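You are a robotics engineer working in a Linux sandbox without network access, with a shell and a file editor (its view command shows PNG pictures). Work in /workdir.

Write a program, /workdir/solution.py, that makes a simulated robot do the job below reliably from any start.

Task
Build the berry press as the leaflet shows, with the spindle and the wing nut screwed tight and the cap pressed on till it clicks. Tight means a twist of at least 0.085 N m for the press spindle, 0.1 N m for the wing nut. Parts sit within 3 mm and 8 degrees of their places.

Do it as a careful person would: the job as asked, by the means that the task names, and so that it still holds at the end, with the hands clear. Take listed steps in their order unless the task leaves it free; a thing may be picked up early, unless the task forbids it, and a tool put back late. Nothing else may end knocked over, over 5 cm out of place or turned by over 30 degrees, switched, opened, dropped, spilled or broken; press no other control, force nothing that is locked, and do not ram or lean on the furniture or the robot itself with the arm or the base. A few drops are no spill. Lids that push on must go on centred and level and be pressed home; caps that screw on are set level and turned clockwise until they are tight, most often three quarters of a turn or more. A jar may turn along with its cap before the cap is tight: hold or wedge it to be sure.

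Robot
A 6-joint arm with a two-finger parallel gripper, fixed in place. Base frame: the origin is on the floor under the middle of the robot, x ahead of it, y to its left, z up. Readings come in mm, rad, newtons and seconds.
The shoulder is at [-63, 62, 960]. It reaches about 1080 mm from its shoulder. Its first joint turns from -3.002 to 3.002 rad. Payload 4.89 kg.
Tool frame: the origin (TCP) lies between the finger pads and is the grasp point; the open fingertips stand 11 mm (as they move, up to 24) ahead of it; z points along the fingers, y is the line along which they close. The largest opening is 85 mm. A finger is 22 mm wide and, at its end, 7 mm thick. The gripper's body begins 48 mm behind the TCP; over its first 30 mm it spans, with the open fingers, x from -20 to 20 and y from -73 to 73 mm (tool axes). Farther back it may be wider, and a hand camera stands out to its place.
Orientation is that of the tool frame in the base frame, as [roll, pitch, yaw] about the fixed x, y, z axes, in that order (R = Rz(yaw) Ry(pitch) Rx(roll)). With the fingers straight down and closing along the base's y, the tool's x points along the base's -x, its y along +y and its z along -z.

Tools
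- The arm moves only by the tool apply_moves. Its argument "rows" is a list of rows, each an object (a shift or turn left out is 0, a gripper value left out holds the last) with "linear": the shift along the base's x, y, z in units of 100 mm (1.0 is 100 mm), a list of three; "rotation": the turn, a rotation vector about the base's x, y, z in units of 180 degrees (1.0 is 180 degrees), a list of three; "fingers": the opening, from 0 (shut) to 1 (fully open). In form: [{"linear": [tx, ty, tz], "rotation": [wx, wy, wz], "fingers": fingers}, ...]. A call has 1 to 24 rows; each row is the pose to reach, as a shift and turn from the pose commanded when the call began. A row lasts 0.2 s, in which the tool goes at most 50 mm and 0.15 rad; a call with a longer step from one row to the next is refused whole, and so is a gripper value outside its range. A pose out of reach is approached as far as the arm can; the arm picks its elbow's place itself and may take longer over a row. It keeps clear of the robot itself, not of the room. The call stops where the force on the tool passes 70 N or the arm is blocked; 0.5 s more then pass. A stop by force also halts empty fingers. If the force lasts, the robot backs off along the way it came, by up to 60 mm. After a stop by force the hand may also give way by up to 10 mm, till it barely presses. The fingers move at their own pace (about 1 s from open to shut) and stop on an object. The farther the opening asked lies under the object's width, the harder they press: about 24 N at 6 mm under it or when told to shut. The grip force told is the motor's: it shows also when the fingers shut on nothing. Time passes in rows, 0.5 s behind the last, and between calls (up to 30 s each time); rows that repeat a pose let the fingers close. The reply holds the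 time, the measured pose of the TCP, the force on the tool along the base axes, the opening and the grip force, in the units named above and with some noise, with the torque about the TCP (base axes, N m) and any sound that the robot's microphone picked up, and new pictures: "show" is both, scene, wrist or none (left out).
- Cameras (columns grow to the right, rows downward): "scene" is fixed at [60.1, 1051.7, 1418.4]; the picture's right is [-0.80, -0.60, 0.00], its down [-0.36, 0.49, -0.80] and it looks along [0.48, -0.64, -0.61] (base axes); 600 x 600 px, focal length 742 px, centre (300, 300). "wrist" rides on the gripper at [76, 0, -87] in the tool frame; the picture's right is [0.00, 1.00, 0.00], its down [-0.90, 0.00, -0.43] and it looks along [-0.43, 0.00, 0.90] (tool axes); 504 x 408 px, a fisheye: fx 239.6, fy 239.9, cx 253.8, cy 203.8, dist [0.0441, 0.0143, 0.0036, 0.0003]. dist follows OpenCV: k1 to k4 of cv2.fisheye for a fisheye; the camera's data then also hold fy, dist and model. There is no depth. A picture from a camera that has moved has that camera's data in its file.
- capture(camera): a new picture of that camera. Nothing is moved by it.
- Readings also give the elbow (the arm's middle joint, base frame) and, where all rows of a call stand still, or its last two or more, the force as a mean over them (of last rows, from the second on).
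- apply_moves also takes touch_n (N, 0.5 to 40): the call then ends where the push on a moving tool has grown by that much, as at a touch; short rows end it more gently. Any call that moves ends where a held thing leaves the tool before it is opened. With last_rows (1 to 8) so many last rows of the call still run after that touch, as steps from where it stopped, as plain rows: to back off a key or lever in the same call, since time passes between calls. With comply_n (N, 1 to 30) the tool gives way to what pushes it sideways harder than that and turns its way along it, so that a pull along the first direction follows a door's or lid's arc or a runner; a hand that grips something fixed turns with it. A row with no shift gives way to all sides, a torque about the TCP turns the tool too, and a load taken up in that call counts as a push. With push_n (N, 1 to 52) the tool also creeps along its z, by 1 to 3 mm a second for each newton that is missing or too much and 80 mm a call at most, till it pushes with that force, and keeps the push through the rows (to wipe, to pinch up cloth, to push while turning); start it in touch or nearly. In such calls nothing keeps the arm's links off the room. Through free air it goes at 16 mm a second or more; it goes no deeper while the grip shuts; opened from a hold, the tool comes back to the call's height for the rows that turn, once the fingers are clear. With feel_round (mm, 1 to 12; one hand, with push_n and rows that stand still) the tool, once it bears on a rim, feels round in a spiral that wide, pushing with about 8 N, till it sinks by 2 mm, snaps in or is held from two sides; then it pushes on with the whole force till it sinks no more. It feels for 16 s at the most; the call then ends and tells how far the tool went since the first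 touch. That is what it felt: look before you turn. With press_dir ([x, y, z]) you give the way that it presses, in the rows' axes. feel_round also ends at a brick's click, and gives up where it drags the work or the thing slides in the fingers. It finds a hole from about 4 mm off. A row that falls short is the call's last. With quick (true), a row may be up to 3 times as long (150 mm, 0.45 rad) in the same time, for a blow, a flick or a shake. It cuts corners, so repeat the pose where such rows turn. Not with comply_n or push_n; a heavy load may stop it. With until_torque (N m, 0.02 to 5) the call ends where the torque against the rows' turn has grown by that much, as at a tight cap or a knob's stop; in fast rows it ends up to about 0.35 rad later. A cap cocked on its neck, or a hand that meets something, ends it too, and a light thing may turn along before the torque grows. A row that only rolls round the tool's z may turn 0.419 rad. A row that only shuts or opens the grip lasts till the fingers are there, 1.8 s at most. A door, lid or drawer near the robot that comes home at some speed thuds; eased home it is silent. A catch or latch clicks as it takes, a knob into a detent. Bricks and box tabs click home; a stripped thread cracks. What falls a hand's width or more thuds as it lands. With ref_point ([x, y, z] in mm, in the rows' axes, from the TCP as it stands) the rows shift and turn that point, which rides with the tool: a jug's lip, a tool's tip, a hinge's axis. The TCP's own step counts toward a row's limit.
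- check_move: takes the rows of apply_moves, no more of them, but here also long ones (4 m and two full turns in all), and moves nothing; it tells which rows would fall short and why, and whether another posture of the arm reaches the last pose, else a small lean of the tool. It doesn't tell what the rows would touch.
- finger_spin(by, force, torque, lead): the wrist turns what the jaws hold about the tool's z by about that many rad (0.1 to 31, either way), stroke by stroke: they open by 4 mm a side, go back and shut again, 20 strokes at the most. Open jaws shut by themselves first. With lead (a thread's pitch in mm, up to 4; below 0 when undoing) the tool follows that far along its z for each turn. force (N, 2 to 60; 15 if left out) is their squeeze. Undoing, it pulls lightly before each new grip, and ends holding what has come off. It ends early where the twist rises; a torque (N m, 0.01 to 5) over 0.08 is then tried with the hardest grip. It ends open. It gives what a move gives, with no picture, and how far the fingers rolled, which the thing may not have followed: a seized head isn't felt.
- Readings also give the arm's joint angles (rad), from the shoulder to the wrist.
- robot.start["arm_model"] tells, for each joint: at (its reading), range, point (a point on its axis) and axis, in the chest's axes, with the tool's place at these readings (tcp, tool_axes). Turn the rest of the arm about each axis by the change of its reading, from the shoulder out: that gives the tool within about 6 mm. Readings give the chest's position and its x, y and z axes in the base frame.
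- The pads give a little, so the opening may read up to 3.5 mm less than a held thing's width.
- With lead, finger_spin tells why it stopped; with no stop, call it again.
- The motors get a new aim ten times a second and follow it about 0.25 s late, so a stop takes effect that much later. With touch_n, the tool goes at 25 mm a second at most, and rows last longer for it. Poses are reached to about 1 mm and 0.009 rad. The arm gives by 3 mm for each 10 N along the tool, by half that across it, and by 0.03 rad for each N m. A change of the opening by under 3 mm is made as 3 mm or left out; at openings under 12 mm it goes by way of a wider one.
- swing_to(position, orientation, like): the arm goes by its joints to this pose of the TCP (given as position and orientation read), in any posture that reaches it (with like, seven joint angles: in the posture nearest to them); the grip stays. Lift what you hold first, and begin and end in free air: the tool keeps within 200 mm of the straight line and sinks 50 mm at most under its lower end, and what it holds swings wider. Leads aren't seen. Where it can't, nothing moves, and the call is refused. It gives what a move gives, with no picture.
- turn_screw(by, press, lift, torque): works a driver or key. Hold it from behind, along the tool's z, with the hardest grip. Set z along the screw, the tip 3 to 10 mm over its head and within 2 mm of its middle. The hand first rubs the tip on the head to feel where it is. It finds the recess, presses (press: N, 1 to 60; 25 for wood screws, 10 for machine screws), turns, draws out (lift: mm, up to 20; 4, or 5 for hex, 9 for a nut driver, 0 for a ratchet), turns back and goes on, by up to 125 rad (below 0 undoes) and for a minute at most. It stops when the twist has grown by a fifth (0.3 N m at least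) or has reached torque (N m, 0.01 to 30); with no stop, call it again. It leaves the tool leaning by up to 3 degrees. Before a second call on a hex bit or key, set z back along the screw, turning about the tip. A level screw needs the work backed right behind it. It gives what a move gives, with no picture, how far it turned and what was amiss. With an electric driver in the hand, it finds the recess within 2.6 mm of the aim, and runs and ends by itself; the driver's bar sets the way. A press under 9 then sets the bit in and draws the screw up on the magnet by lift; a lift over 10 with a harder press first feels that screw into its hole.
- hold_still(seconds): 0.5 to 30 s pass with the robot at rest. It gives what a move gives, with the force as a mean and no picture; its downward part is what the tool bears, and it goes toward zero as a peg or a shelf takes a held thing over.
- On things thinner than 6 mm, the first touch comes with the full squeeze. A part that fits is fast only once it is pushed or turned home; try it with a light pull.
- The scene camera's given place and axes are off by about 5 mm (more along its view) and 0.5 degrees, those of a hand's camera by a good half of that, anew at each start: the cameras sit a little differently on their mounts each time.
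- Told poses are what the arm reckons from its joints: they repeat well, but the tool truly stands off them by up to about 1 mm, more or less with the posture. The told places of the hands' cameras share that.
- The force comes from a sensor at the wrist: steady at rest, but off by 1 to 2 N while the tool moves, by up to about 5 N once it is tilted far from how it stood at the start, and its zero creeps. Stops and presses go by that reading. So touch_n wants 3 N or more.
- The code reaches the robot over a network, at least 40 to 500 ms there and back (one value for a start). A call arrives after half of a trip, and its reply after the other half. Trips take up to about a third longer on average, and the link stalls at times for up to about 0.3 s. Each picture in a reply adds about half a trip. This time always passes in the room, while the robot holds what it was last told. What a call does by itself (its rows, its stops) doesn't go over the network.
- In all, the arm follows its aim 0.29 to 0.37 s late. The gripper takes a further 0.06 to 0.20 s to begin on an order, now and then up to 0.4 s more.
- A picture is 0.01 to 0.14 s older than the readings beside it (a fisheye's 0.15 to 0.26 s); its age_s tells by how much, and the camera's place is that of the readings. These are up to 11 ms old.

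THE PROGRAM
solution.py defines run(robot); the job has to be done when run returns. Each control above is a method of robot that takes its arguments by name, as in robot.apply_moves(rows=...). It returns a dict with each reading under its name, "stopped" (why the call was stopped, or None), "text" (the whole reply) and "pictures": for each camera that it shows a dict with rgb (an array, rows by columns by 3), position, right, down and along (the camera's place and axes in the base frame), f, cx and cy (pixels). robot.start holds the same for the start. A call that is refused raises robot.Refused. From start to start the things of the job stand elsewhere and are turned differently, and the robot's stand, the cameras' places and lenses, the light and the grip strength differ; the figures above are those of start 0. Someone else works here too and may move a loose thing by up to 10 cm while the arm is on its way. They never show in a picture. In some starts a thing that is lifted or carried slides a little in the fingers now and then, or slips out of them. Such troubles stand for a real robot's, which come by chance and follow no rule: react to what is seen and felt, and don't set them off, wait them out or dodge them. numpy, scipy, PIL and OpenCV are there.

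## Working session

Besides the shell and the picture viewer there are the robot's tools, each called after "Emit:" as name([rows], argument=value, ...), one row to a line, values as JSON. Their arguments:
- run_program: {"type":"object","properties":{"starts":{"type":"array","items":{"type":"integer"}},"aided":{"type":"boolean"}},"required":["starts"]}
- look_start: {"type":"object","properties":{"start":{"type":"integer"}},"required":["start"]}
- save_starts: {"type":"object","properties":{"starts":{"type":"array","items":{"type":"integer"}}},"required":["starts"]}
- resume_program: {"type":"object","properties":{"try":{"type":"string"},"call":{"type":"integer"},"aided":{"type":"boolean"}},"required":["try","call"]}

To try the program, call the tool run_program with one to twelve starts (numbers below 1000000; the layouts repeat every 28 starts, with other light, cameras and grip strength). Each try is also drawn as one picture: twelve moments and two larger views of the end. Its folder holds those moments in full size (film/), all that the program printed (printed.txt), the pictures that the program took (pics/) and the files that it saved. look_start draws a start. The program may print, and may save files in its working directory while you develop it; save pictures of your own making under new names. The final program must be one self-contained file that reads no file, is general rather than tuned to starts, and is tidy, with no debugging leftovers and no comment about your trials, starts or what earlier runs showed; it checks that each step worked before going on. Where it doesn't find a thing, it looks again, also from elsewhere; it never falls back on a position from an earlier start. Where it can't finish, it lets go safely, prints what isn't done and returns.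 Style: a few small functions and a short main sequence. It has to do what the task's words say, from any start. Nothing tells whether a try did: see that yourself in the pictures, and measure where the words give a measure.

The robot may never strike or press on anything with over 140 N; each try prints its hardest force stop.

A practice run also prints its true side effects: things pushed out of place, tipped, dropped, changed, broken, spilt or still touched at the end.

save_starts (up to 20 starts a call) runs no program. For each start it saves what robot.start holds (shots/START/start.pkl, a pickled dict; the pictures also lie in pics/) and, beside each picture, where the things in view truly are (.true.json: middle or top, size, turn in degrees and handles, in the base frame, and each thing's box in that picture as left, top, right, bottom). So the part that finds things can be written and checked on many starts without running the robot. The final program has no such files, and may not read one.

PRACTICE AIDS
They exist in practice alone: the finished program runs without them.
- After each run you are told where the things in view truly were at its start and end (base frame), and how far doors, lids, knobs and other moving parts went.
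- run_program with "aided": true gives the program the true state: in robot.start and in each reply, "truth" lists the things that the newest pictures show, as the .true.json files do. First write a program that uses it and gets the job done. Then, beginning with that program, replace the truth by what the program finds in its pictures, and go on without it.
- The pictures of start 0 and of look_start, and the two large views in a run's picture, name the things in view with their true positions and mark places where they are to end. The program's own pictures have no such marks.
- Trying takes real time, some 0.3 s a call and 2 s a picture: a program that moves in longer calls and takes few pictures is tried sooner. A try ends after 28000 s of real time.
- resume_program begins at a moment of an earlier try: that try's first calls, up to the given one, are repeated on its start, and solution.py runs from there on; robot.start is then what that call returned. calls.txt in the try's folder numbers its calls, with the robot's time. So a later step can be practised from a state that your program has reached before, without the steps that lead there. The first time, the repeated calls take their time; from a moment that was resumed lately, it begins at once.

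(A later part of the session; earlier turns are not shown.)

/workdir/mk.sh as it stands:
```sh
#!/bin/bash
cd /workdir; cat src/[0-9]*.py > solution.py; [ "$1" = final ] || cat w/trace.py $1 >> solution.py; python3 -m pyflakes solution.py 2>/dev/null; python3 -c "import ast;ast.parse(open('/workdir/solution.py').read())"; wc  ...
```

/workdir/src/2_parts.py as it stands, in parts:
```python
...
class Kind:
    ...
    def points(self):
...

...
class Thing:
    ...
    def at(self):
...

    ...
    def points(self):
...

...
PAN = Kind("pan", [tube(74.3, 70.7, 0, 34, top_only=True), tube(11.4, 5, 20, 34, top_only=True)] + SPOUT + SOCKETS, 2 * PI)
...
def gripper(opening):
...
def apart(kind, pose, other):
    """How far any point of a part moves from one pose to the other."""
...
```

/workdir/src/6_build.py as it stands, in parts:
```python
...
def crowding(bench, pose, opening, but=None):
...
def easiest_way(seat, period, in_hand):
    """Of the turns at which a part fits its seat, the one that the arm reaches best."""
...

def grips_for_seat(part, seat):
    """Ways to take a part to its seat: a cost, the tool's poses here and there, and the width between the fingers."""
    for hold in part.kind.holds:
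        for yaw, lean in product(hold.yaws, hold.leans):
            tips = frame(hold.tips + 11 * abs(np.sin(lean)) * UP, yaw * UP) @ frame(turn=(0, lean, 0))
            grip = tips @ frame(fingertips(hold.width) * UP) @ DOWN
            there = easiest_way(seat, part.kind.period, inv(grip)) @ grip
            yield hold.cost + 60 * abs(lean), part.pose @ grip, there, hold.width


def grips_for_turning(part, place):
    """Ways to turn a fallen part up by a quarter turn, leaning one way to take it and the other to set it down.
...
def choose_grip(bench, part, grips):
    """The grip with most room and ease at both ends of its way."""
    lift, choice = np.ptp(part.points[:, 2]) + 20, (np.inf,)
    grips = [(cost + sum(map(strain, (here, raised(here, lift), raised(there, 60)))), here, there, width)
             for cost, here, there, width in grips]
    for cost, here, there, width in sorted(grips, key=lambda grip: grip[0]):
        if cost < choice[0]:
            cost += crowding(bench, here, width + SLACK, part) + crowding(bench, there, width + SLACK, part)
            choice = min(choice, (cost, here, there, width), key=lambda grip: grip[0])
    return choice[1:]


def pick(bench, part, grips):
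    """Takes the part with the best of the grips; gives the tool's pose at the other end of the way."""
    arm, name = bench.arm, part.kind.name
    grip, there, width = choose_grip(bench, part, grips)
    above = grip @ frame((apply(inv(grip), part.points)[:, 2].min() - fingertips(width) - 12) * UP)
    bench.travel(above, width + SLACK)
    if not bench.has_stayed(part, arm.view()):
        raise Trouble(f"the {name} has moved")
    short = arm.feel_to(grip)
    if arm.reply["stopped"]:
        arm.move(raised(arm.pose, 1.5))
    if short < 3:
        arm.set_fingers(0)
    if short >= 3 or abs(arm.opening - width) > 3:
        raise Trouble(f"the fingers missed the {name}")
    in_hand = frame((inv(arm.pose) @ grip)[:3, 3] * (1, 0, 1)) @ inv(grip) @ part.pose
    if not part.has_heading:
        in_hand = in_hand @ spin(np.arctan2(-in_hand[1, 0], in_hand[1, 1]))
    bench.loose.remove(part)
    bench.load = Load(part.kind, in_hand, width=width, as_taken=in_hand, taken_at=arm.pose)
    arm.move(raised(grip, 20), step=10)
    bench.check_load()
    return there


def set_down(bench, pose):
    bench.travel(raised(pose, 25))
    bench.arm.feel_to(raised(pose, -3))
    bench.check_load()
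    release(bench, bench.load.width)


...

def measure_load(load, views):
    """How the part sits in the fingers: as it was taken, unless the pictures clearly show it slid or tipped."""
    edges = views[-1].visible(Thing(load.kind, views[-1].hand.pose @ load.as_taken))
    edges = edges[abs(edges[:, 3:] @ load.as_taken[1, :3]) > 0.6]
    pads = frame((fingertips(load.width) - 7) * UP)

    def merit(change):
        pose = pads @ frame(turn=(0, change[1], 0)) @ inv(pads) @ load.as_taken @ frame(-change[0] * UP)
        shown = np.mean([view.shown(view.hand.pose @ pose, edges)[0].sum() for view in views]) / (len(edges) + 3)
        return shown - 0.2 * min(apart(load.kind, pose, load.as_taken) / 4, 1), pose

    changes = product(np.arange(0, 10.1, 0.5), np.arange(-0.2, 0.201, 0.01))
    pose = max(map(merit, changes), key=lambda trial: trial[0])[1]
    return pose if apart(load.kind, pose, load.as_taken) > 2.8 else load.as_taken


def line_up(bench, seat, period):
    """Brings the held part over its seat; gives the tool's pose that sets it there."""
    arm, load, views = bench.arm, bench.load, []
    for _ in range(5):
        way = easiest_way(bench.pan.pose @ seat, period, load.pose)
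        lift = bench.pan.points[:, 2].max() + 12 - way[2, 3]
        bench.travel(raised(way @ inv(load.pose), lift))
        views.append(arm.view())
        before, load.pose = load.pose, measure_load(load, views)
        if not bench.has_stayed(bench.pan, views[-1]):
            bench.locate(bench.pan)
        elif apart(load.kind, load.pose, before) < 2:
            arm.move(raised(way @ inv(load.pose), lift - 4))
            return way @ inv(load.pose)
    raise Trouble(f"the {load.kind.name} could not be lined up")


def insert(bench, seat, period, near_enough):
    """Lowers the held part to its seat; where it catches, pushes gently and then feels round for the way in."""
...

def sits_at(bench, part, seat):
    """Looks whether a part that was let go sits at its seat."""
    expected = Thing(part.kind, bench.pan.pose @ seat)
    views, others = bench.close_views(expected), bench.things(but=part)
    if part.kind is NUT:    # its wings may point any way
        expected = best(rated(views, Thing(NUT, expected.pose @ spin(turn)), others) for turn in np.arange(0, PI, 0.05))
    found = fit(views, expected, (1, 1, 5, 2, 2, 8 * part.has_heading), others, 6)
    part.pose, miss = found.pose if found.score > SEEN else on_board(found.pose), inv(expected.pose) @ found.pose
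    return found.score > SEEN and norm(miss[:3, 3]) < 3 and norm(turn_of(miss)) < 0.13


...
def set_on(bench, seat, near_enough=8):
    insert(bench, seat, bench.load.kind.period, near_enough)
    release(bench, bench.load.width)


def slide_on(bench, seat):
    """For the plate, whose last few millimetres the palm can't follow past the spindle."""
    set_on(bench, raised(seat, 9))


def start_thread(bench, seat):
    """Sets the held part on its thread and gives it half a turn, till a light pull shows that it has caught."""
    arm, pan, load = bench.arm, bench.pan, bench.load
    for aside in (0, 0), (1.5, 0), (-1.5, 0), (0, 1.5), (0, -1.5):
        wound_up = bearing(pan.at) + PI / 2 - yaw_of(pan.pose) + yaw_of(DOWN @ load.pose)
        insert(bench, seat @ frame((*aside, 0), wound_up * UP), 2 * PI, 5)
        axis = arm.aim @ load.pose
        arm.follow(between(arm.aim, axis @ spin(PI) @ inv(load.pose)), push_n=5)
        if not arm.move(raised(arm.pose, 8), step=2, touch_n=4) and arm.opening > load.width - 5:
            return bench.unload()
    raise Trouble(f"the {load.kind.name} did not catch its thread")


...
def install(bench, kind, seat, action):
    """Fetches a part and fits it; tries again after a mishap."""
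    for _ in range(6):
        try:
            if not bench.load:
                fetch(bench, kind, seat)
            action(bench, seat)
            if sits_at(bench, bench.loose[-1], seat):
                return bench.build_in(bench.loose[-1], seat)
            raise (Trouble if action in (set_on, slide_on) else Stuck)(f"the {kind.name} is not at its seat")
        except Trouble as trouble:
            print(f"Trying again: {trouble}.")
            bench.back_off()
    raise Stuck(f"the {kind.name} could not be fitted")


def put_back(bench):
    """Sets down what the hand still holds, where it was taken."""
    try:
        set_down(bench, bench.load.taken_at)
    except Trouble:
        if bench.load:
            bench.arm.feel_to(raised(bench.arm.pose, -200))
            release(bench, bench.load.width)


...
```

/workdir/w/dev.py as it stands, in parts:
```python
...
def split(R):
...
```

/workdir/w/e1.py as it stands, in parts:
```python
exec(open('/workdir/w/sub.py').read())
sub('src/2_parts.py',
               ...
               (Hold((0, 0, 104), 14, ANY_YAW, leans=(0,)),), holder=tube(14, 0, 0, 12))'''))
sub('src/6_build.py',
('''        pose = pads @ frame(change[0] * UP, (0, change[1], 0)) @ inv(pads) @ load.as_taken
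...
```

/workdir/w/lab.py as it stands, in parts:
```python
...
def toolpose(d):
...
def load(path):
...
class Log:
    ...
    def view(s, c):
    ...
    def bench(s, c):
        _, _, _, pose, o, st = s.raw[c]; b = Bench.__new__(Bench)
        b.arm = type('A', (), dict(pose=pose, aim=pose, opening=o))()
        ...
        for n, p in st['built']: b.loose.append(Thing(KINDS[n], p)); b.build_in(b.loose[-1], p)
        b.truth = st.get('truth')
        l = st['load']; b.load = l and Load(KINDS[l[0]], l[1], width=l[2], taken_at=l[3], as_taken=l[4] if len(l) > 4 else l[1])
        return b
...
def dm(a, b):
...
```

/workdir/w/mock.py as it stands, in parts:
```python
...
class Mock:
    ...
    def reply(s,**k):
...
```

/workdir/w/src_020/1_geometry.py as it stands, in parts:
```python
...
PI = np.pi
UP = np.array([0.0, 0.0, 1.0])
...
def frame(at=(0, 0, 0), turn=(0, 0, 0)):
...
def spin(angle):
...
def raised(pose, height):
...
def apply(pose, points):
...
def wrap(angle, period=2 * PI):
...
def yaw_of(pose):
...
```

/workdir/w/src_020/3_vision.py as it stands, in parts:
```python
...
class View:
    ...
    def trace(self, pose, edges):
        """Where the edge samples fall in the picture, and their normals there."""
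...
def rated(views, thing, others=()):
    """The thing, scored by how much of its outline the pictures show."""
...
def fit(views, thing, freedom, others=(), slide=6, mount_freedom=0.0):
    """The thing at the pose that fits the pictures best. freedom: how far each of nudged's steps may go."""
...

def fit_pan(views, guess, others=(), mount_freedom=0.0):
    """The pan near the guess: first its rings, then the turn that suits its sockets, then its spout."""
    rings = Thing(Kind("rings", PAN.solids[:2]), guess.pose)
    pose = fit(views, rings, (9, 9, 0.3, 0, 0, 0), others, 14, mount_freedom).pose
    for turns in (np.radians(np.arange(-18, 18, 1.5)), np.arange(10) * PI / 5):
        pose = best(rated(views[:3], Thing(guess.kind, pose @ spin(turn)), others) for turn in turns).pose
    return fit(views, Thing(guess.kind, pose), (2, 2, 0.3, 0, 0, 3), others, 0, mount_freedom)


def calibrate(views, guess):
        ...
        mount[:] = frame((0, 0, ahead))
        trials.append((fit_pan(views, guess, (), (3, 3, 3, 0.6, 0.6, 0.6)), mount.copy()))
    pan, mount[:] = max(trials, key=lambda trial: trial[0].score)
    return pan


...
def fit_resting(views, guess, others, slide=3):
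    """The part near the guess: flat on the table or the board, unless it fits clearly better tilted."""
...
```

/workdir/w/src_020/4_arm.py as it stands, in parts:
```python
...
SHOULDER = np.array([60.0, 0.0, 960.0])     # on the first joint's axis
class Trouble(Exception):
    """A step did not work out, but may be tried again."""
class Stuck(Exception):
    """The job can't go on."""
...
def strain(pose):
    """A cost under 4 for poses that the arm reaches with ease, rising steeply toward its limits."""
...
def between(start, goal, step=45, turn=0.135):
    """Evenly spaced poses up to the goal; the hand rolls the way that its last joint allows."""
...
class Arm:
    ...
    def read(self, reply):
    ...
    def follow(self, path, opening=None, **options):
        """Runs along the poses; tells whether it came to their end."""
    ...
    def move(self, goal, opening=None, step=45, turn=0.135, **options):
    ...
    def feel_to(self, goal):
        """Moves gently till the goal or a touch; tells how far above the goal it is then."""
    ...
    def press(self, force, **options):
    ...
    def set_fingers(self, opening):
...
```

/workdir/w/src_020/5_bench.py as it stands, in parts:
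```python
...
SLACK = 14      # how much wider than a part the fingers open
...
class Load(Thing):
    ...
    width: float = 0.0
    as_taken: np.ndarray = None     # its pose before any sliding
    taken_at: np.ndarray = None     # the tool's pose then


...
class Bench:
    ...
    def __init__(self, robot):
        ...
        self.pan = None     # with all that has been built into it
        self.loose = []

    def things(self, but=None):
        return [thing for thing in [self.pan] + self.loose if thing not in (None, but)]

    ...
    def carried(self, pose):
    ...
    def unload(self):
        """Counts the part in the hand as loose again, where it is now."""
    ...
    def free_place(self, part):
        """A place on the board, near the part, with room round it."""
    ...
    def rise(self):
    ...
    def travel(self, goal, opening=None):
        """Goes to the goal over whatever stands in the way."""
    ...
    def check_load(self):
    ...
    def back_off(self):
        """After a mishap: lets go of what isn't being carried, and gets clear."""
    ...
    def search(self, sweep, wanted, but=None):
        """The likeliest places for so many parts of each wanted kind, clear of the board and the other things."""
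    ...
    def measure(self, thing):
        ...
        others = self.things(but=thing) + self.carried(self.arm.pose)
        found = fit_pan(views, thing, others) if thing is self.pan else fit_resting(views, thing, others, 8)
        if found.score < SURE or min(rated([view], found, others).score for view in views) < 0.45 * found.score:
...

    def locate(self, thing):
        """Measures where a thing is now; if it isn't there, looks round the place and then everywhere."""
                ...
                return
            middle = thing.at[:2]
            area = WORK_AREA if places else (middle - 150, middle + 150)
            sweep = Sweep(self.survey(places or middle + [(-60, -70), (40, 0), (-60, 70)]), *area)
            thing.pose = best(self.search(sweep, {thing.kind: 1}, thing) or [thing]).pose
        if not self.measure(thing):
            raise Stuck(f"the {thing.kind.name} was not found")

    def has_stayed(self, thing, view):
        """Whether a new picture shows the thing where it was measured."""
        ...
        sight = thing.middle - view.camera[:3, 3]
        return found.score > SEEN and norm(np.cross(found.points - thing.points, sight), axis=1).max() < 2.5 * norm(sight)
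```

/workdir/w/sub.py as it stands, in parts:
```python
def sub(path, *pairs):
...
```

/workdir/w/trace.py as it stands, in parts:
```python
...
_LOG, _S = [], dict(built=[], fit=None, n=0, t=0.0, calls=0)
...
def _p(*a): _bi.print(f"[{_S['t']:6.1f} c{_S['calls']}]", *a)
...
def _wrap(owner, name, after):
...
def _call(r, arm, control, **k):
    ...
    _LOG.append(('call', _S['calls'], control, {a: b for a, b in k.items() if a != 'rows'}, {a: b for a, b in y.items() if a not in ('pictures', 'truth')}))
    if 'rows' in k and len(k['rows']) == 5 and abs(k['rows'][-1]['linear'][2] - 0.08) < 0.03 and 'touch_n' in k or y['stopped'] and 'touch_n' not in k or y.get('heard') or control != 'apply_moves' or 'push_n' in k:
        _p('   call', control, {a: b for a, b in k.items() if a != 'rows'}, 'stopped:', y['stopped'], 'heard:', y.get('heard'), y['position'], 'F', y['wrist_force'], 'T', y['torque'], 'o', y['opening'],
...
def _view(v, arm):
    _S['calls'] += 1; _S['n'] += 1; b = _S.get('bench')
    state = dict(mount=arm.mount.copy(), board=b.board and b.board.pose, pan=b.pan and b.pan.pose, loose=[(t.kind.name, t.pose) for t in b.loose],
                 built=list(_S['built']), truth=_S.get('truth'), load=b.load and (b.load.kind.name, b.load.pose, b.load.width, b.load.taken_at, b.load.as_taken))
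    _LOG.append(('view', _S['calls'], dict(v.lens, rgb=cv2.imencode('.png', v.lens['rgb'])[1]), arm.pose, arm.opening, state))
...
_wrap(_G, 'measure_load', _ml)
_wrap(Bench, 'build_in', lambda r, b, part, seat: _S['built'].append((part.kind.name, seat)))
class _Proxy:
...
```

```bash
cd /workdir && cat > w/rep.py <<'E'
import re,sys,glob
for f in sorted(glob.glob(f'/workdir/runs/{sys.argv[1]}_*/printed.txt')):
    T=open(f).read().split('\n'); print('==',f.split('/')[-2],[l for l in T if l.startswith(('The press','Stopped','Trace'))], T[-2][:9])
    for l in T:
        n=lambda p: [float(x) for x in re.search(p,l).group(1).split()]
        odd=l.startswith('Trying') or 'False' in l or 'feel_round' in l or 'thud' in l or 'crack' in l
        if ' SITS ' in l: odd|=float(l.split()[-1])<0.22 or max(map(abs,n(r' d\[(.*?)\]')))>1.9 or max(map(abs,n(r' r\[(.*?)\]')))>4
        if ' stayed ' in l: odd|=float(l.split()[-1])<0.2 or max(map(abs,n(r' d\[(.*?)\]')))>1.9
        if ' load ' in l: odd|=max(map(abs,n(r' d\[(.*?)\]')))>0
        if ' measure ' in l: odd|=float(re.search(r' s (\S+)',l).group(1))<0.25
        if ' grip w' in l and 'plate' not in prev: odd|=min(float(x) for x in re.findall(r'gap (\S+)',l))<0.5
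        if ' feel ' in l: odd|=float(l.split('feel')[1].split()[0])>6
        if odd: print('  ',(prev.split(']')[1].split('[')[0][8:] if ' grip w' in l else ''),re.sub(r'\s+',' ',l)[:int(sys.argv[2]) if len(sys.argv)>2 else 125])
        prev=l
E
python3 w/rep.py 021 | grep -v "Trying again: the arm"
```

```text
== 021_start15 ['The press is built.'] [1120.8 c
    [ 113.4 c46] load d[-0. 5.4 -2.9] r[4.6 0. 0. ] o 22.0 TRUE [-0.5 -0.2 0.6] tilt 0 (nom 0)
    [ 117.8 c50] load d[-0. 5.4 -2.4] r[4.6 0. 0. ] o 22.0 TRUE [-0.3 0.4 -0. ] tilt 1 (nom 0)
    [ 120.1 c52] load d[-0. 1.3 -2.5] r[1.1 0. 0. ] o 22.0 TRUE [-0.5 0.4 -0.2] tilt 5 (nom 5)
    Trying again: the stave could not be lined up.
    [ 126.0 c57] load d[-0. 6.1 -2.4] r[5.2 0. 0. ] o 22.0 TRUE [0.1 0.9 0.2] tilt 1 (nom 0)
    [ 128.2 c59] load d[-0. 5.4 -2.9] r[4.6 0. 0. ] o 22.0 TRUE [-0.2 0.1 0. ] tilt 5 (nom 5)
    [ 131.6 c61] feel 13.6 touch [0.2 0.1] F [0.4, -0.5, -0.7] o 22.0
    [ 135.0 c63] feel 13.1 touch [0.3 0. ] F [0.0, -1.0, -0.8] o 22.0
    [ 152.3 c64] call apply_moves {'push_n': 10, 'press_dir': [0, 0, -1], 'feel_round': 4} stopped: None heard: None [584.5, 488.
    [ 153.5 c65] feel 10.2 touch [0.4 0.6] F [-0.2, -1.1, -0.3] o 22.0
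    [ 157.0 c67] feel 9.8 touch [0.2 0.5] F [-0.3, -0.8, 0.6] o 22.0
    [ 167.0 c68] call apply_moves {'push_n': 10, 'press_dir': [0, 0, -1], 'feel_round': 6} stopped: stopped in row 8: it sank and
    [ 236.9 c106] feel 16.4 touch [0.3 0.1] F [-0.5, -0.6, -0.1] o 8.8
    [ 344.5 c164] feel 15.3 touch [0.3 0.4] F [-0.3, -0.3, -0.6] o 8.8
    [ 416.2 c203] feel 16.9 touch [ 0.3 -0.1] F [-0.2, 0.0, -0.3] o 8.8
    [ 419.6 c205] feel 16.4 touch [-0.2 0. ] F [-0.6, -0.2, -0.3] o 8.8
    [ 428.8 c206] call apply_moves {'push_n': 10, 'press_dir': [0, 0, -1], 'feel_round': 4} stopped: stopped in row 8: it sank an
    [ 491.8 c242] load d[ 0. -0. -3.5] r[-0. -0. 0.] o 8.8 TRUE [-0. 0.2 2.8] tilt 0 (nom 0)
    [ 494.1 c244] load d[ 0. -0. -3.5] r[-0. -0. 0.] o 8.8 TRUE [0. 0.4 3.1] tilt 0 (nom 0)
    [ 777.8 c322] feel 38.2 touch [-0. 0.5] F [0.2, 1.3, -1.5] o 29.3
    [ 781.7 c324] feel 10.9 touch [-0.2 0.3] F [-0.4, 0.4, -1.6] o 29.3
    [ 790.4 c325] call apply_moves {'push_n': 10, 'press_dir': [0, 0, -1], 'feel_round': 4} stopped: stopped in row 8: it sank an
    [ 822.2 c344] feel 53.8 touch [-0.2 0.1] F [-1.0, 0.1, -0.5] o 27.9
    [ 825.6 c346] feel 53.5 touch [0. 0.] F [-0.6, -0.3, -0.9] o 27.9
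    [ 831.8 c347] call apply_moves {'push_n': 10, 'press_dir': [0, 0, -1], 'feel_round': 4} stopped: stopped in row 8: it sank an
    [ 896.5 c385] feel 22.8 touch [0.1 0.4] F [-0.5, 1.0, 0.2] o 27.3
== 021_start21 ['The press is built.'] [1123.5 c
    [ 157.7 c65] feel 15.5 touch [0.4 0.3] F [0.1, 0.4, 0.4] o 22.0
    [ 237.3 c104] feel 15.6 touch [0.1 0.4] F [-0.4, 0.4, 0.7] o 8.8
== 021_start22 ['Stopped: the wing nut could not be fitted. Not done: wing nut, cap.'] [ 959.3 c
    [ 186.5 c85] feel 15.6 touch [ 0.3 -0. ] F [0.0, -1.2, 0.5] o 8.9
    [ 225.8 c106] feel 15.3 touch [-0. -0.3] F [1.1, -0.8, 0.6] o 8.9
    [ 372.1 c184] feel 15.6 touch [-0.1 -0.2] F [-0.3, -0.7, 1.2] o 8.9
    [ 375.6 c186] feel 14.7 touch [-0.1 -0.1] F [0.0, -0.4, 0.8] o 8.9
    [ 393.7 c187] call apply_moves {'push_n': 10, 'press_dir': [0, 0, -1], 'feel_round': 4} stopped: None heard: None [313.3, 538
    [ 427.9 c206] feel 15.5 touch [0.2 0. ] F [0.1, -0.9, 1.2] o 8.9
    [ 466.7 c227] feel 15.1 touch [ 0.1 -0.1] F [0.2, -1.0, 0.4] o 8.9
    [ 785.7 c325] feel 53.7 touch [-0.2 0.3] F [-0.8, -0.7, -0.2] o 28.1
    [ 911.8 c396] measure False 0.00 wing nut [306.9 139.2 746.6] yaw 108.9 tilt 14.7 s 0.50 d[-0. 0. 0.] r[-0. -0. 0.] []
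    [ 942.0 c416] feel 27.8 [2.1 1.9] F [0.9, -1.7, 0.4] o 39.6
    Trying again: the fingers missed the wing nut.
== 021_start26 ['The press is built.'] [1274.4 c
    [ 127.1 c47] feel 16.6 touch [-0.4 0.2] F [1.0, 0.3, -0.1] o 21.9
    [ 298.5 c125] feel 16.4 touch [0.1 0.4] F [0.4, 1.1, 0.0] o 8.7
    [ 462.1 c202] feel 8.9 touch [ 0. -0.1] F [0.6, 1.0, 0.9] o 8.7
    [ 532.7 c235] stayed hoop False d[ 0.1 -0.8 0. ] r[ 0. 0. -1.3] s 0.47
    Trying again: the hoop has moved.
    [ 916.2 c350] feel 39.8 touch [ 0.7 -0.5] F [0.8, -0.2, 0.0] o 27.9
    True 0.35 wing nut  [ 976.9 c381] grip w 26 yaw -36 lean 12 gap 0.4 | yaw 81 lean 0 gap 6.0 |
    [1177.8 c478] stayed cap True d[ 2. 0.9 -0.1] r[0. 0. 0.] s 0.44
== 021_start3 ['The press is built.'] [1265.3 c
    [ 197.0 c72] feel 16.1 touch [ 0.2 -0.1] F [-1.3, 1.2, 0.6] o 22.1
    [ 242.3 c93] feel 16.0 touch [ 0.1 -0.5] F [-2.3, -0.6, -0.1] o 22.1
    [ 283.9 c113] feel 15.7 touch [-0.1 0.3] F [-0.2, -1.8, -1.3] o 22.1
    [ 567.6 c248] feel 16.0 touch [0.1 0. ] F [-0.3, -0.3, -0.7] o 8.7
    [ 993.1 c382] load d[ 2.9 -0. -5.3] r[-0. -9.7 -0. ] o 28.1 TRUE [ 1. -0.8 -1.4] tilt 1 (nom 0)
    [ 997.0 c384] load d[ 3.6 -0. -10.2] r[-0. -9.2 -0. ] o 28.1 TRUE [ 0.8 -0.4 -1.5] tilt 10 (nom 10)
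    [ 999.9 c386] load d[ 2.9 -0. -5.3] r[-0. -9.7 -0. ] o 28.1 TRUE [ 0.8 -0.4 -1.3] tilt 9 (nom 9)
    [1002.9 c388] load d[ 2.8 -0. -4.8] r[-0. -9.7 -0. ] o 28.1 TRUE [ 0.6 -0.2 -0.4] tilt 10 (nom 10)
== 021_start8 ['The press is built.'] [1113.3 c
    [ 105.9 c44] load d[-0. 6.8 -2.8] r[5.7 0. 0. ] o 22.0 TRUE [ 0.1 0.2 -0.5] tilt 1 (nom 0)
    [ 107.8 c46] load d[-0. 6.8 -2.8] r[5.7 0. 0. ] o 22.0 TRUE [ 0.3 0.6 -0.1] tilt 6 (nom 6)
    [ 111.0 c48] feel 13.6 touch [ 0.1 -0.2] F [0.0, -0.1, -0.2] o 22.0
    [ 114.3 c50] feel 13.4 touch [-0.5 0.3] F [0.0, -0.4, 1.6] o 22.0
    [ 131.6 c51] call apply_moves {'push_n': 10, 'press_dir': [0, 0, -1], 'feel_round': 4} stopped: None heard: None [478.9, 533.
    [ 132.6 c52] feel 11.4 touch [ 0.3 -0.2] F [0.6, 0.0, 1.0] o 22.0
    [ 135.9 c54] feel 11.5 touch [0. 0.] F [0.3, 0.3, -0.4] o 22.0
    [ 147.9 c55] call apply_moves {'push_n': 10, 'press_dir': [0, 0, -1], 'feel_round': 6} stopped: stopped in row 8: it sank and
    [ 247.1 c112] feel 16.3 touch [ 0.3 -0.4] F [1.3, -0.6, 0.6] o 8.8
    [ 316.5 c152] feel 16.0 touch [ 0. -0.1] F [0.6, -0.8, 0.1] o 8.8
    [ 351.7 c172] feel 16.1 touch [0.1 0.1] F [0.9, 0.1, 0.5] o 8.8
    [ 355.0 c174] feel 15.7 touch [-0.1 -0.1] F [0.5, -0.3, 0.5] o 8.8
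    [ 373.0 c175] call apply_moves {'push_n': 10, 'press_dir': [0, 0, -1], 'feel_round': 4} stopped: None heard: None [554.0, 494
    [ 406.7 c194] feel 16.0 touch [-0.1 0.5] F [0.9, -0.4, 0.3] o 8.8
    [ 410.0 c196] feel 15.4 touch [0.2 0.2] F [0.5, 0.2, 0.0] o 8.8
    [ 428.1 c197] call apply_moves {'push_n': 10, 'press_dir': [0, 0, -1], 'feel_round': 4} stopped: None heard: None [583.1, 545
    [ 492.5 c235] feel 15.9 touch [-0.2 0.5] F [0.9, -1.0, 0.6] o 8.8
    [ 525.0 c254] load d[-0.1 0. -2.7] r[0. 0.6 0. ] o 12.0 TRUE [-0.8 -0.4 -0.4] tilt 0 (nom 0)
    [ 541.4 c266] SITS hoop True d[-2. -0.3 -0.2] r[-0. 0.2 1. ] s 0.54
    [ 768.5 c317] feel 31.8 touch [0. 0.6] F [1.5, -0.2, -1.4] o 30.0
    Trying again: the wing nut slipped out of the fingers.
    [ 904.0 c397] measure False 0.00 wing nut [428.6 331.1 750. ] yaw 102.1 tilt 0.0 s 1.00 d[0. 0. 0.] r[0. 0. 0.] []
    [1091.5 c510] feel 8.4 touch [0. 0.1] F [0.2, 0.1, -0.2] o 21.5
```

```bash
cd /workdir && cat > w/t37.py <<'E'
exec(open('/workdir/w/lab.py').read())
import sys
np.set_printoptions(precision=1, suppress=True, linewidth=170, sign=' ')
rows=[]
for r in sys.argv[1:]:
    L=Log(r); n=0; out=[]
    for i,c in enumerate(L.ids[:-1]):
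        st=L.raw[c][5]; ld=st['load']
        if not ld or ld[0]!='stave' or L.raw[L.ids[i+1]][5]['load']: continue
        if not np.allclose(ld[1],ld[4]): continue
        T=L.raw[c][3]@ld[4]; mid=apply(T,[0,0,35])
        tr=[np.array(x['centre']) for x in st['truth'] if 'stave' in x['name'] and norm(mid-x['centre'])<10]
        pan=[x for x in st['truth'] if 'pan' in x['name']]
        if not tr or not pan: continue
        P=frame((*pan[0]['centre'][:2],750),np.radians(pan[0]['yaw'])*UP)@frame((0,9.75,0))
        seat=L.raw[L.ids[i+3]][5]['built'][-1][1]
        S_est=st['pan']@seat; S_true=P@seat
        y=L.calls[c+2][4]; F=toolpose(y)@ld[4]
        e_hand=(tr[0]-mid); e_pan=S_true[:3,3]-S_est[:3,3]; e_arm=F[:3,3]-S_est[:3,3]
        R=T[:3,:2]; caught=e_arm[2]>8
        tot=(e_hand-e_pan+e_arm)@R
        rows.append((caught,ld[2],*(e_hand@R),*(e_pan@R),*(e_arm@R),*tot))
        if caught: out.append(f"  c{c} w{ld[2]} hand {e_hand@R} pan {e_pan@R} arm {e_arm@R} total {tot}")
    print(r,'pan err',P[:2,3]-st['pan'][:2,3], round(np.degrees(wrap(yaw_of(P)-yaw_of(st['pan']))),1)); print('\n'.join(out[:4]))
A=np.array(rows,float)
for k in (0,1):
  for w in (9,22):
    B=A[(A[:,0]==k)&(A[:,1]==w)]; print('caught' if k else 'free',w,len(B),'rms',np.sqrt((B[:,2:]**2).mean(0)))
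E
python3 w/t37.py 021_start{22,26,3,8,15,21} 020_start{20,4}
```

```text
021_start22 pan err [ 0.1 -1. ] -0.1
  c83 w9 hand [-0.1  0.5] pan [ 0.8  0.5] arm [-0.2 -0.1] total [-1.  -0.1]
  c104 w9 hand [-0.4 -0.6] pan [-0.6  0.7] arm [-0.4  0.1] total [-0.2 -1.2]
  c182 w9 hand [ 1.  -0.2] pan [-0.9  0.2] arm [-0.1 -0. ] total [ 1.8 -0.4]
  c204 w9 hand [-0.4  0.3] pan [-0.1  1. ] arm [-0.2 -0.2] total [-0.5 -0.9]
021_start26 pan err [ 1.1 -0.6] 0.3
  c45 w22 hand [ 0.4  0. ] pan [ 0.9 -0.4] arm [-0.7  0.2] total [-1.2  0.7]
  c123 w9 hand [-1.1  0.2] pan [-0.5 -1. ] arm [ 0.8 -0.2] total [ 0.3  1. ]
021_start3 pan err [-1.2 -0.1] 0.3
  c70 w22 hand [ 0.2 -0.7] pan [-0.9 -0.1] arm [ 0.2  0.6] total [ 1.3  0. ]
  c91 w22 hand [-0.3  0.1] pan [ 0.2 -1.1] arm [ 0.3  0. ] total [-0.3  1.1]
  c111 w22 hand [ 0.8  0. ] pan [ 1.1  0.8] arm [ 0.3 -0.5] total [-0.  -1.3]
  c246 w9 hand [-0.3 -0.4] pan [-0.6 -0.8] arm [ 0.3  0.2] total [ 0.6  0.6]
021_start8 pan err [-0.2  0.3] -0.2
  c110 w9 hand [ 1.1  0.5] pan [ 0.2 -0. ] arm [-0.3 -0.4] total [ 0.6  0.1]
  c150 w9 hand [-1.   0.1] pan [-0.5  0. ] arm [-0.1  0.3] total [-0.6  0.4]
  c170 w9 hand [ 0.1  0.4] pan [ 0.2 -0.4] arm [-0.4 -0. ] total [-0.5  0.7]
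  c192 w9 hand [ 1.6  0.6] pan [-0.2 -0.2] arm [-0.5 -0.1] total [ 1.3  0.7]
021_start15 pan err [-0.7  0.6] 0.3
  c104 w9 hand [ 0.5 -0.3] pan [ 0.1 -0.9] arm [ 0.1  0.3] total [ 0.5  0.9]
  c162 w9 hand [ 0.2 -0.6] pan [ 1.1  0.2] arm [ 0.3 -0.7] total [-0.6 -1.5]
  c201 w9 hand [ 0.1  0.7] pan [ 0.4  0.7] arm [-0.5 -0.1] total [-0.8 -0.1]
021_start21 pan err [ 0.3 -0. ] -0.3
  c63 w22 hand [ 0.4  1.2] pan [ 0.2  0.3] arm [-0.   0.5] total [ 0.2  1.4]
  c102 w9 hand [-0.2 -0. ] pan [ 0.4 -0.2] arm [ 0.3  0.4] total [-0.3  0.6]
020_start20 pan err [ 0.1 -1.1] 0.2
  c83 w9 hand [-0.1  0.6] pan [ 1.2 -0.2] arm [-0.2  0.4] total [-1.6  1.3]
  c163 w9 hand [ 0.2  0.3] pan [-1.2 -0.4] arm [-0.1 -0.5] total [ 1.3  0.2]
  c185 w9 hand [ 0.8  0.9] pan [-0.9  0.8] arm [-0.4 -0.1] total [ 1.3 -0.1]
  c206 w9 hand [-0.5 -0.9] pan [-0.4 -0.9] arm [ 0.4 -0.3] total [ 0.3 -0.3]
020_start4 pan err [-0.2 -0.5] 0.5
  c46 w22 hand [-0.2  1. ] pan [-0.2  0.5] arm [-0.3  0.3] total [-0.3  0.8]
  c105 w22 hand [-0.2 -0.2] pan [ 0.9  0.3] arm [-0.5 -0.7] total [-1.6 -1.1]
  c126 w9 hand [ 0.   0.1] pan [-0.8  0.4] arm [ 0.8 -0.1] total [ 1.6 -0.3]
  c186 w9 hand [ 0.5 -0.3] pan [ 0.6  0.5] arm [-0.2  0.1] total [-0.4 -0.8]
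free 9 40 rms [ 0.7  0.5  0.7  0.7  0.4  0.3  0.6  0.6]
free 22 7 rms [ 0.4  0.4  0.7  0.4  0.2  0.3  0.7  0.5]
caught 9 22 rms [ 0.6  0.5  0.7  0.6  0.4  0.3  0.9  0.7]
caught 22 7 rms [ 0.4  0.6  0.7  0.6  0.4  0.5  0.9  1. ]
```

```bash
cd /workdir && cp -r src w/src_021 && cat > w/e2.py <<'E'
exec(open('/workdir/w/sub.py').read())
s=open('src/6_build.py').read()
a=s.index('def measure_load'); b=s.index('def sits_at')
s=s[:a]+'''def line_up(bench, seat, period):
    """Brings the held part over its seat, sure that the pan is still there; gives the tool's pose that sets it in."""
    for _ in range(4):
        way = easiest_way(bench.pan.pose @ seat, period, bench.load.pose)
        goal, lift = way @ inv(bench.load.pose), bench.pan.points[:, 2].max() + 14 - way[2, 3]
        bench.travel(raised(goal, lift))
        if bench.has_stayed(bench.pan, bench.arm.view()):
            bench.arm.move(raised(goal, lift - 4))
            return goal
        bench.locate(bench.pan)
    raise Trouble("the pan keeps moving")


'''+s[b:]
a=s.index('def set_down'); b=s.index('def line_up')
s=s[:a]+'''def lower(bench, goal, near_enough=5):
    """Lowers the held part to the goal; where it catches, pushes gently and then feels round for the way in."""
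    arm, goal = bench.arm, goal.copy()
    for feel in ({}, {"feel_round": 4}, {}, {"feel_round": 6}):
        short = arm.feel_to(raised(goal, -3)) - 3
        bench.check_load()
        if short > 2.5:
            arm.press(10, press_dir=[0, 0, -1], **feel)
            goal[:2, 3], short = arm.pose[:2, 3], arm.pose[2, 3] - goal[2, 3]
        if short < near_enough:
            return bench.check_load()
    raise Trouble(f"the {bench.load.kind.name} did not go in")


def release(bench, width):
    bench.unload()
    bench.arm.set_fingers(width + SLACK)
    bench.rise()


def set_down(bench, pose):
    bench.travel(raised(pose, 25))
    lower(bench, pose)
    release(bench, bench.load.width)


def fetch(bench, kind, seat):
    """Takes a part, the farthest of its kind. One that has fallen over, or that only a leaning hand can reach,
    is first stood on a free place of the board."""
    for _ in range(6):
        parts = [part for part in bench.loose if part.kind is kind]
        if not parts:
            raise Stuck(f"no {kind.name} was found")
        part = max(parts, key=lambda part: norm(part.at - SHOULDER))
        bench.locate(part)
        grips = list(grips_for_seat(part, bench.pan.pose @ seat))
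        if part.toppled:
            grips = grips_for_turning(part, bench.free_place(part))
        elif min(strain(here) for _, here, _, _ in grips) > 200:
            grips = grips_for_seat(part, frame(bench.free_place(part)), np.arange(-0.6, 0.7, 0.15))
        else:
            return pick(bench, part, grips)
        set_down(bench, pick(bench, part, grips))
    raise Stuck(f"the {kind.name} could not be stood up")


'''+s[b:]
a=s.index('def put_back'); b=s.index('def run')
s=s[:a]+'''def let_go(bench):
    """Sets down what the hand still holds: where it was taken, or else right under the hand."""
    try:
        bench.back_off()
        if bench.load:
            set_down(bench, bench.load.taken_at)
    except (Trouble, bench.arm.robot.Refused):
        if bench.load:
            bench.arm.feel_to(raised(bench.arm.pose, -200))
            release(bench, bench.load.width)


'''+s[b:]
open('src/6_build.py','w').write(s)
sub('src/6_build.py',
('def grips_for_seat(part, seat):','def grips_for_seat(part, seat, leans=None):'),
('product(hold.yaws, hold.leans)','product(hold.yaws, hold.leans if leans is None else leans)'),
('''    """The grip with most room and ease at both ends of its way."""''','''    """The grip with most room and ease at both ends of its way, preferring one that has not been tried."""'''),
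('''            cost += crowding(bench, here, width + SLACK, part) + crowding(bench, there, width + SLACK, part)
''','''            cost += crowding(bench, here, width + SLACK, part) + crowding(bench, there, width + SLACK, part)
            cost += 40 * sum(apart(gripper(0), here, tried) < 15 for tried in bench.tried)
'''),
('''    above = grip @''','''    bench.tried.append(grip)
    above = grip @'''),
('width=width, as_taken=in_hand, taken_at','width=width, taken_at'),
('''    insert(bench, seat, bench.load.kind.period, near_enough)
''','''    lower(bench, line_up(bench, seat, bench.load.kind.period), near_enough)
'''),
('set_on(bench, raised(seat, 9))','set_on(bench, raised(seat, 10))'),
('insert(bench, seat @ frame((*aside, 0), wound_up * UP), 2 * PI, 5)','lower(bench, line_up(bench, seat @ frame((*aside, 0), wound_up * UP), 2 * PI))'),
('''        axis = arm.aim @ load.pose
        arm.follow(between(arm.aim, axis @ spin(PI) @ inv(load.pose)), push_n=5)
        if not arm.move(raised(arm.pose, 8), step=2, touch_n=4) and arm.opening > load.width - 5:
            return bench.unload()
''','''        arm.follow(between(arm.aim, arm.aim @ load.pose @ spin(PI) @ inv(load.pose)), push_n=5)
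        came_off = arm.move(raised(arm.pose, 10), step=1.2, touch_n=max(arm.reply["wrist_force"][2], 0) + 6)
        bench.check_load()
        if not came_off:
            return bench.unload()
'''),
('''    """Fetches a part and fits it; tries again after a mishap."""
    for _ in range(6):
        try:
            if not bench.load:
                fetch(bench, kind, seat)
''','''    """Fetches a part and fits it; after a mishap, tries again with a new grip."""
    for _ in range(8):
        try:
            if bench.load:
                set_down(bench, bench.load.taken_at)
                bench.locate(bench.pan)
            fetch(bench, kind, seat)
'''),
('''        bench.back_off()
        if bench.load:
            put_back(bench)
    bench.rise()''','''        let_go(bench)'''),
)
sub('src/5_bench.py',
('''    as_taken: np.ndarray = None     # its pose before any sliding
    taken_at: np.ndarray = None     # the tool's pose then
''','''    taken_at: np.ndarray = None     # the tool's pose when it was taken
'''),
('''        self.loose = []

    def things''','''        self.loose = []
        self.tried = []     # the tool's poses for the grips so far

    def things'''),
('< 2.5 * norm(sight)','< 3 * norm(sight)'))
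t=open('w/trace.py').read()
a=t.index('def _ml'); b=t.index("_wrap(Bench, 'build_in'")
t=t[:a]+'''def _lu(r, b, seat, period):
    t = b.carried(_S['vpose'])[0]; mid = apply(t.pose, [0, 0, t.kind.points[:, 2].max() / 2])
    for x in _S.get('truth') or []:
        if t.kind.name in x['name'] and norm(mid - x['centre']) < 20: _p('  load', t.kind.name, f"d{(x['centre'] - mid).round(1)} tilt {x['tilt']}")
_wrap(_G, 'line_up', _lu)
'''+t[b:]
t=t.replace(", b.load.as_taken))","))").replace("_S['calls'] += 1; _S['n'] += 1;","_S['calls'] += 1; _S['n'] += 1; _S['vpose'] = arm.pose;")
t=t.replace("len(k['rows']) == 5 and abs(k['rows'][-1]['linear'][2] - 0.08) < 0.03 and 'touch_n' in k","k.get('touch_n', 0) > 5")
open('w/trace.py','w').write(t)
sub('w/lab.py',(", as_taken=l[4] if len(l) > 4 else l[1]",""),("b.truth = st.get('truth')","b.truth = st.get('truth'); b.tried = []"))
sub('w/rep.py',("n(r' d\\[(.*?)\\]')))>0","n(r' d\\[(.*?)\\]')))>2.2"),("split()[0])>6","split()[0])>60"),(" or 'feel_round' in l",""" or "'feel_round': 6" in l"""))
E
python3 w/e2.py; ./mk.sh final; cat > w/t38.py <<'E'
exec(open('/workdir/w/lab.py').read())
import sys
rng=np.random.default_rng(0)
for r in sys.argv[1:]:
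    L=Log(r); seen=set()
    for i,c in enumerate(L.ids[:-2]):
        n=len(L.raw[c][5]['built']); n2=len(L.raw[L.ids[i+2]][5]['built'])
        if n2==n+1 and len(L.raw[L.ids[i+1]][5]['built'])==n and n2 in (3,10,11,12,13,15,17):
            b=L.bench(L.ids[i+2]); vs=[L.view(c),L.view(L.ids[i+1])]; out=[]
            for k in range(2):
                d=rng.normal(size=2); d*=6/norm(d)
                g=Thing(b.pan.kind,b.pan.pose@frame((*d,0),rng.uniform(-.3,.3)*UP)); t=time.time()
                f=fit_pan(vs,g,b.things(but=b.pan)); out.append(f"{dm(b.pan.pose,f.pose)} s {f.score:.2f} {[round(float(rated([v],f).score),2) for v in vs]}")
            print(r[-8:],n2,' | '.join(out),round(time.time()-t,1))
E
(python3 w/t38.py 021_start26 > w/o1.txt 2>&1 &  python3 w/t38.py 021_start15 > w/o2.txt 2>&1; wait); cat w/o1.txt w/o2.txt | tr -s ' '
```

```text
1142 solution.py
_start26 3 d[ 0.1 0.1 -0.1] r[0. 0. 0.] s 0.43 [0.44, 0.42] | d[ 0.1 0.1 -0.1] r[0. 0. 0.] s 0.43 [0.44, 0.43] 1.6
_start26 10 d[0.3 0. 0.1] r[ 0. 0. -0.] s 0.41 [0.41, 0.4] | d[0.3 0. 0.1] r[ 0. 0. -0.] s 0.41 [0.41, 0.4] 2.6
_start26 11 d[0.4 0.1 0.1] r[ 0. 0. -0.] s 0.40 [0.44, 0.37] | d[0.4 0.1 0.1] r[ 0. 0. -0.] s 0.41 [0.44, 0.37] 7.6
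_start26 12 d[-0.1 -0.3 0.1] r[0. 0. 0.] s 0.34 [0.36, 0.32] | d[-0.1 -0.3 0.1] r[ 0. 0. -0.1] s 0.34 [0.37, 0.32] 8.7
_start26 13 d[20.7 2.5 0.1] r[ 0. 0. 15.] s 0.05 [0.03, 0.08] | d[ 0.1 -0.1 0.1] r[ 0. 0. 179.8] s 0.39 [0.4, 0.38] 8.6
_start26 15 d[ 0.1 -0.1 0.1] r[ 0. 0. -0.2] s 0.37 [0.37, 0.38] | d[20.6 2.4 0.1] r[ 0. 0. -5.] s 0.05 [0.07, 0.02] 9.3
_start26 17 d[-0.3 -0.3 0.1] r[0. 0. 0.] s 0.30 [0.29, 0.31] | d[ 7.9 -18.9 -0.3] r[ 0. 0. 20.8] s 0.05 [0.07, 0.04] 10.0
_start15 3 d[ 0.1 0.1 -0.1] r[ 0. 0. -0.] s 0.51 [0.52, 0.5] | d[ 0.1 0.1 -0.1] r[ 0. 0. -0.] s 0.51 [0.52, 0.5] 1.4
_start15 10 d[ 0.3 -0.1 -0.1] r[0. 0. 0.] s 0.41 [0.41, 0.41] | d[ 0.3 -0.1 -0.1] r[ 0. 0. 144.] s 0.40 [0.41, 0.4] 3.5
_start15 11 d[ 0.2 -0. -0.1] r[ 0. 0. -0.] s 0.43 [0.43, 0.43] | d[ 0.2 0. -0.1] r[ 0. 0. -0.] s 0.43 [0.43, 0.43] 8.0
_start15 12 d[-0. -0.6 0. ] r[0. 0. 0.1] s 0.37 [0.36, 0.37] | d[-0. -0.6 0. ] r[0. 0. 0.1] s 0.37 [0.36, 0.37] 8.5
_start15 13 d[18.5 -1.8 -0. ] r[ 0. 0. 93.6] s 0.05 [0.07, 0.02] | d[ 0. -0.5 0. ] r[ 0. 0. 180.] s 0.39 [0.39, 0.38] 9.0
_start15 15 d[ 0.1 -0.5 0.1] r[ 0. 0. 179.9] s 0.39 [0.39, 0.38] | d[18.7 -1.7 -0. ] r[ 0. 0. -15.1] s 0.05 [0.03, 0.07] 9.0
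_start15 17 d[ 0.2 -1. 0.1] r[ 0. 0. 71.9] s 0.30 [0.31, 0.29] | d[ 0.2 -1. 0.1] r[ 0. 0. 71.9] s 0.30 [0.31, 0.29] 9.0
```

```bash
cd /workdir && cat > w/e3.py <<'E'
exec(open('/workdir/w/sub.py').read())
sub('src/5_bench.py',
('found = fit_pan(views, thing, others) if thing is self.pan else fit_resting(views, thing, others, 8)','found = fit_resting(views, thing, others, 8)'),
('''            middle = thing.at[:2]
''','''            middle, yaw = thing.at[:2], yaw_of(thing.pose)
'''),
('''thing) or [thing]).pose
''','''thing) or [thing]).pose
            if thing is self.pan:   # it looks much the same from socket to socket, so take the least turn
                thing.pose = frame(thing.at, (yaw + wrap(yaw_of(thing.pose) - yaw, PI / 5)) * UP)
'''))
sub('src/3_vision.py',
('''def fit_pan(views, guess, others=(), mount_freedom=0.0):
    """The pan near the guess: first its rings, then the turn that suits its sockets, then its spout."""
    rings = Thing(Kind("rings", PAN.solids[:2]), guess.pose)
    pose = fit(views, rings, (9, 9, 0.3, 0, 0, 0), others, 14, mount_freedom).pose
''','''def fit_pan(views, guess):
    """The empty pan near the guess: first its rings, then the turn that suits its sockets, then its spout."""
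    rings, mount_freedom = Thing(Kind("rings", PAN.solids[:2]), guess.pose), (3, 3, 3, 0.6, 0.6, 0.6)
    pose = fit(views, rings, (9, 9, 0.3, 0, 0, 0), (), 14, mount_freedom).pose
'''),
('''Thing(guess.kind, pose @ spin(turn)), others) for turn in turns).pose
    return fit(views, Thing(guess.kind, pose), (2, 2, 0.3, 0, 0, 3), others, 0, mount_freedom)''',
'''Thing(PAN, pose @ spin(turn))) for turn in turns).pose
    return fit(views, Thing(PAN, pose), (2, 2, 0.3, 0, 0, 3), (), 0, mount_freedom)'''),
('fit_pan(views, guess, (), (3, 3, 3, 0.6, 0.6, 0.6))','fit_pan(views, guess)'))
sub('w/t38.py',('f=fit_pan(vs,g,b.things(but=b.pan))','f=fit_resting(vs,g,b.things(but=b.pan),8)'),('uniform(-.3,.3)','uniform(-.08,.08)'),('d*=6/','d*=4/'))
E
python3 w/e3.py; (python3 w/t38.py 021_start26 > w/o1.txt 2>&1 &  python3 w/t38.py 021_start15 > w/o2.txt 2>&1; wait); cat w/o1.txt w/o2.txt | tr -s ' '
```

```text
_start26 3 d[-0.2 0.1 -0.3] r[-0.2 0.4 -1. ] s 0.38 [0.38, 0.38] | d[-0.1 0.1 -0.3] r[0. 0.3 0.3] s 0.43 [0.44, 0.42] 0.2
_start26 10 d[0.2 0.1 0.1] r[ 0. 0.1 -0. ] s 0.41 [0.41, 0.4] | d[0.1 0.1 0.1] r[ 0.1 0.2 -2.5] s 0.25 [0.26, 0.23] 0.4
_start26 11 d[0. 0.1 0.3] r[-0. 0.3 0. ] s 0.41 [0.44, 0.37] | d[0.1 0.1 0.3] r[-0. 0.2 -0. ] s 0.41 [0.44, 0.38] 1.4
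_start26 12 d[-0.2 -0.1 0.5] r[ 0.1 -0. -0.7] s 0.34 [0.36, 0.32] | d[-0.1 -0.2 0.5] r[ 0. -0. -0.] s 0.34 [0.36, 0.32] 1.2
_start26 13 d[-0.1 -0. 0.4] r[0.1 0.3 0.8] s 0.37 [0.39, 0.36] | d[0.1 0. 0.4] r[ 0.1 0. -0.1] s 0.39 [0.41, 0.37] 1.4
_start26 15 d[ 0.3 -0.1 0.3] r[ 0. -0.2 -0.3] s 0.37 [0.37, 0.37] | d[ 0.4 -0.1 0.3] r[ 0. -0.2 -0.2] s 0.37 [0.37, 0.38] 1.7
_start26 17 d[-0.2 -0.2 0.7] r[ 0. -0.1 1.4] s 0.29 [0.26, 0.31] | d[-0.4 -0.1 0.6] r[ 0.1 -0. -0.1] s 0.30 [0.29, 0.32] 1.8
_start15 3 d[-0. -0.1 -0.3] r[-0.7 -0. -1.5] s 0.40 [0.39, 0.4] | d[-0.1 0.1 -0.2] r[0.1 0.3 1.6] s 0.37 [0.37, 0.37] 0.2
_start15 10 d[-0. -0.4 -0.2] r[-0.2 0.3 0. ] s 0.42 [0.42, 0.42] | d[-0. -0.5 -0.1] r[-0.3 0.4 -3. ] s 0.21 [0.22, 0.2] 0.4
_start15 11 d[-0.2 -0.2 -0.2] r[-0.1 0.3 0. ] s 0.44 [0.43, 0.44] | d[-0.2 -0.2 -0.2] r[-0.1 0.3 0. ] s 0.43 [0.43, 0.43] 1.4
_start15 12 d[-0.1 -0.5 -0.1] r[ 0.2 0. -1.9] s 0.29 [0.28, 0.31] | d[ 0.1 -0.3 -0.3] r[ 0.2 -0. 0. ] s 0.36 [0.36, 0.37] 1.3
_start15 13 d[-0.3 -0.6 -0. ] r[-0.1 0.2 2.8] s 0.27 [0.26, 0.27] | d[-0. -0.2 -0.2] r[0.2 0. 0.1] s 0.38 [0.39, 0.37] 1.4
_start15 15 d[-0.2 -0.1 0.3] r[ 0.3 0.2 -0.1] s 0.38 [0.37, 0.38] | d[-0.2 -0.3 0.2] r[0.2 0.2 0. ] s 0.38 [0.38, 0.38] 1.6
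_start15 17 d[ 0.1 -1.1 0.9] r[-0.1 0. 0.3] s 0.29 [0.28, 0.29] | d[ 0.1 -1.2 0.6] r[-0.1 0. -0.1] s 0.29 [0.28, 0.31] 1.9
```

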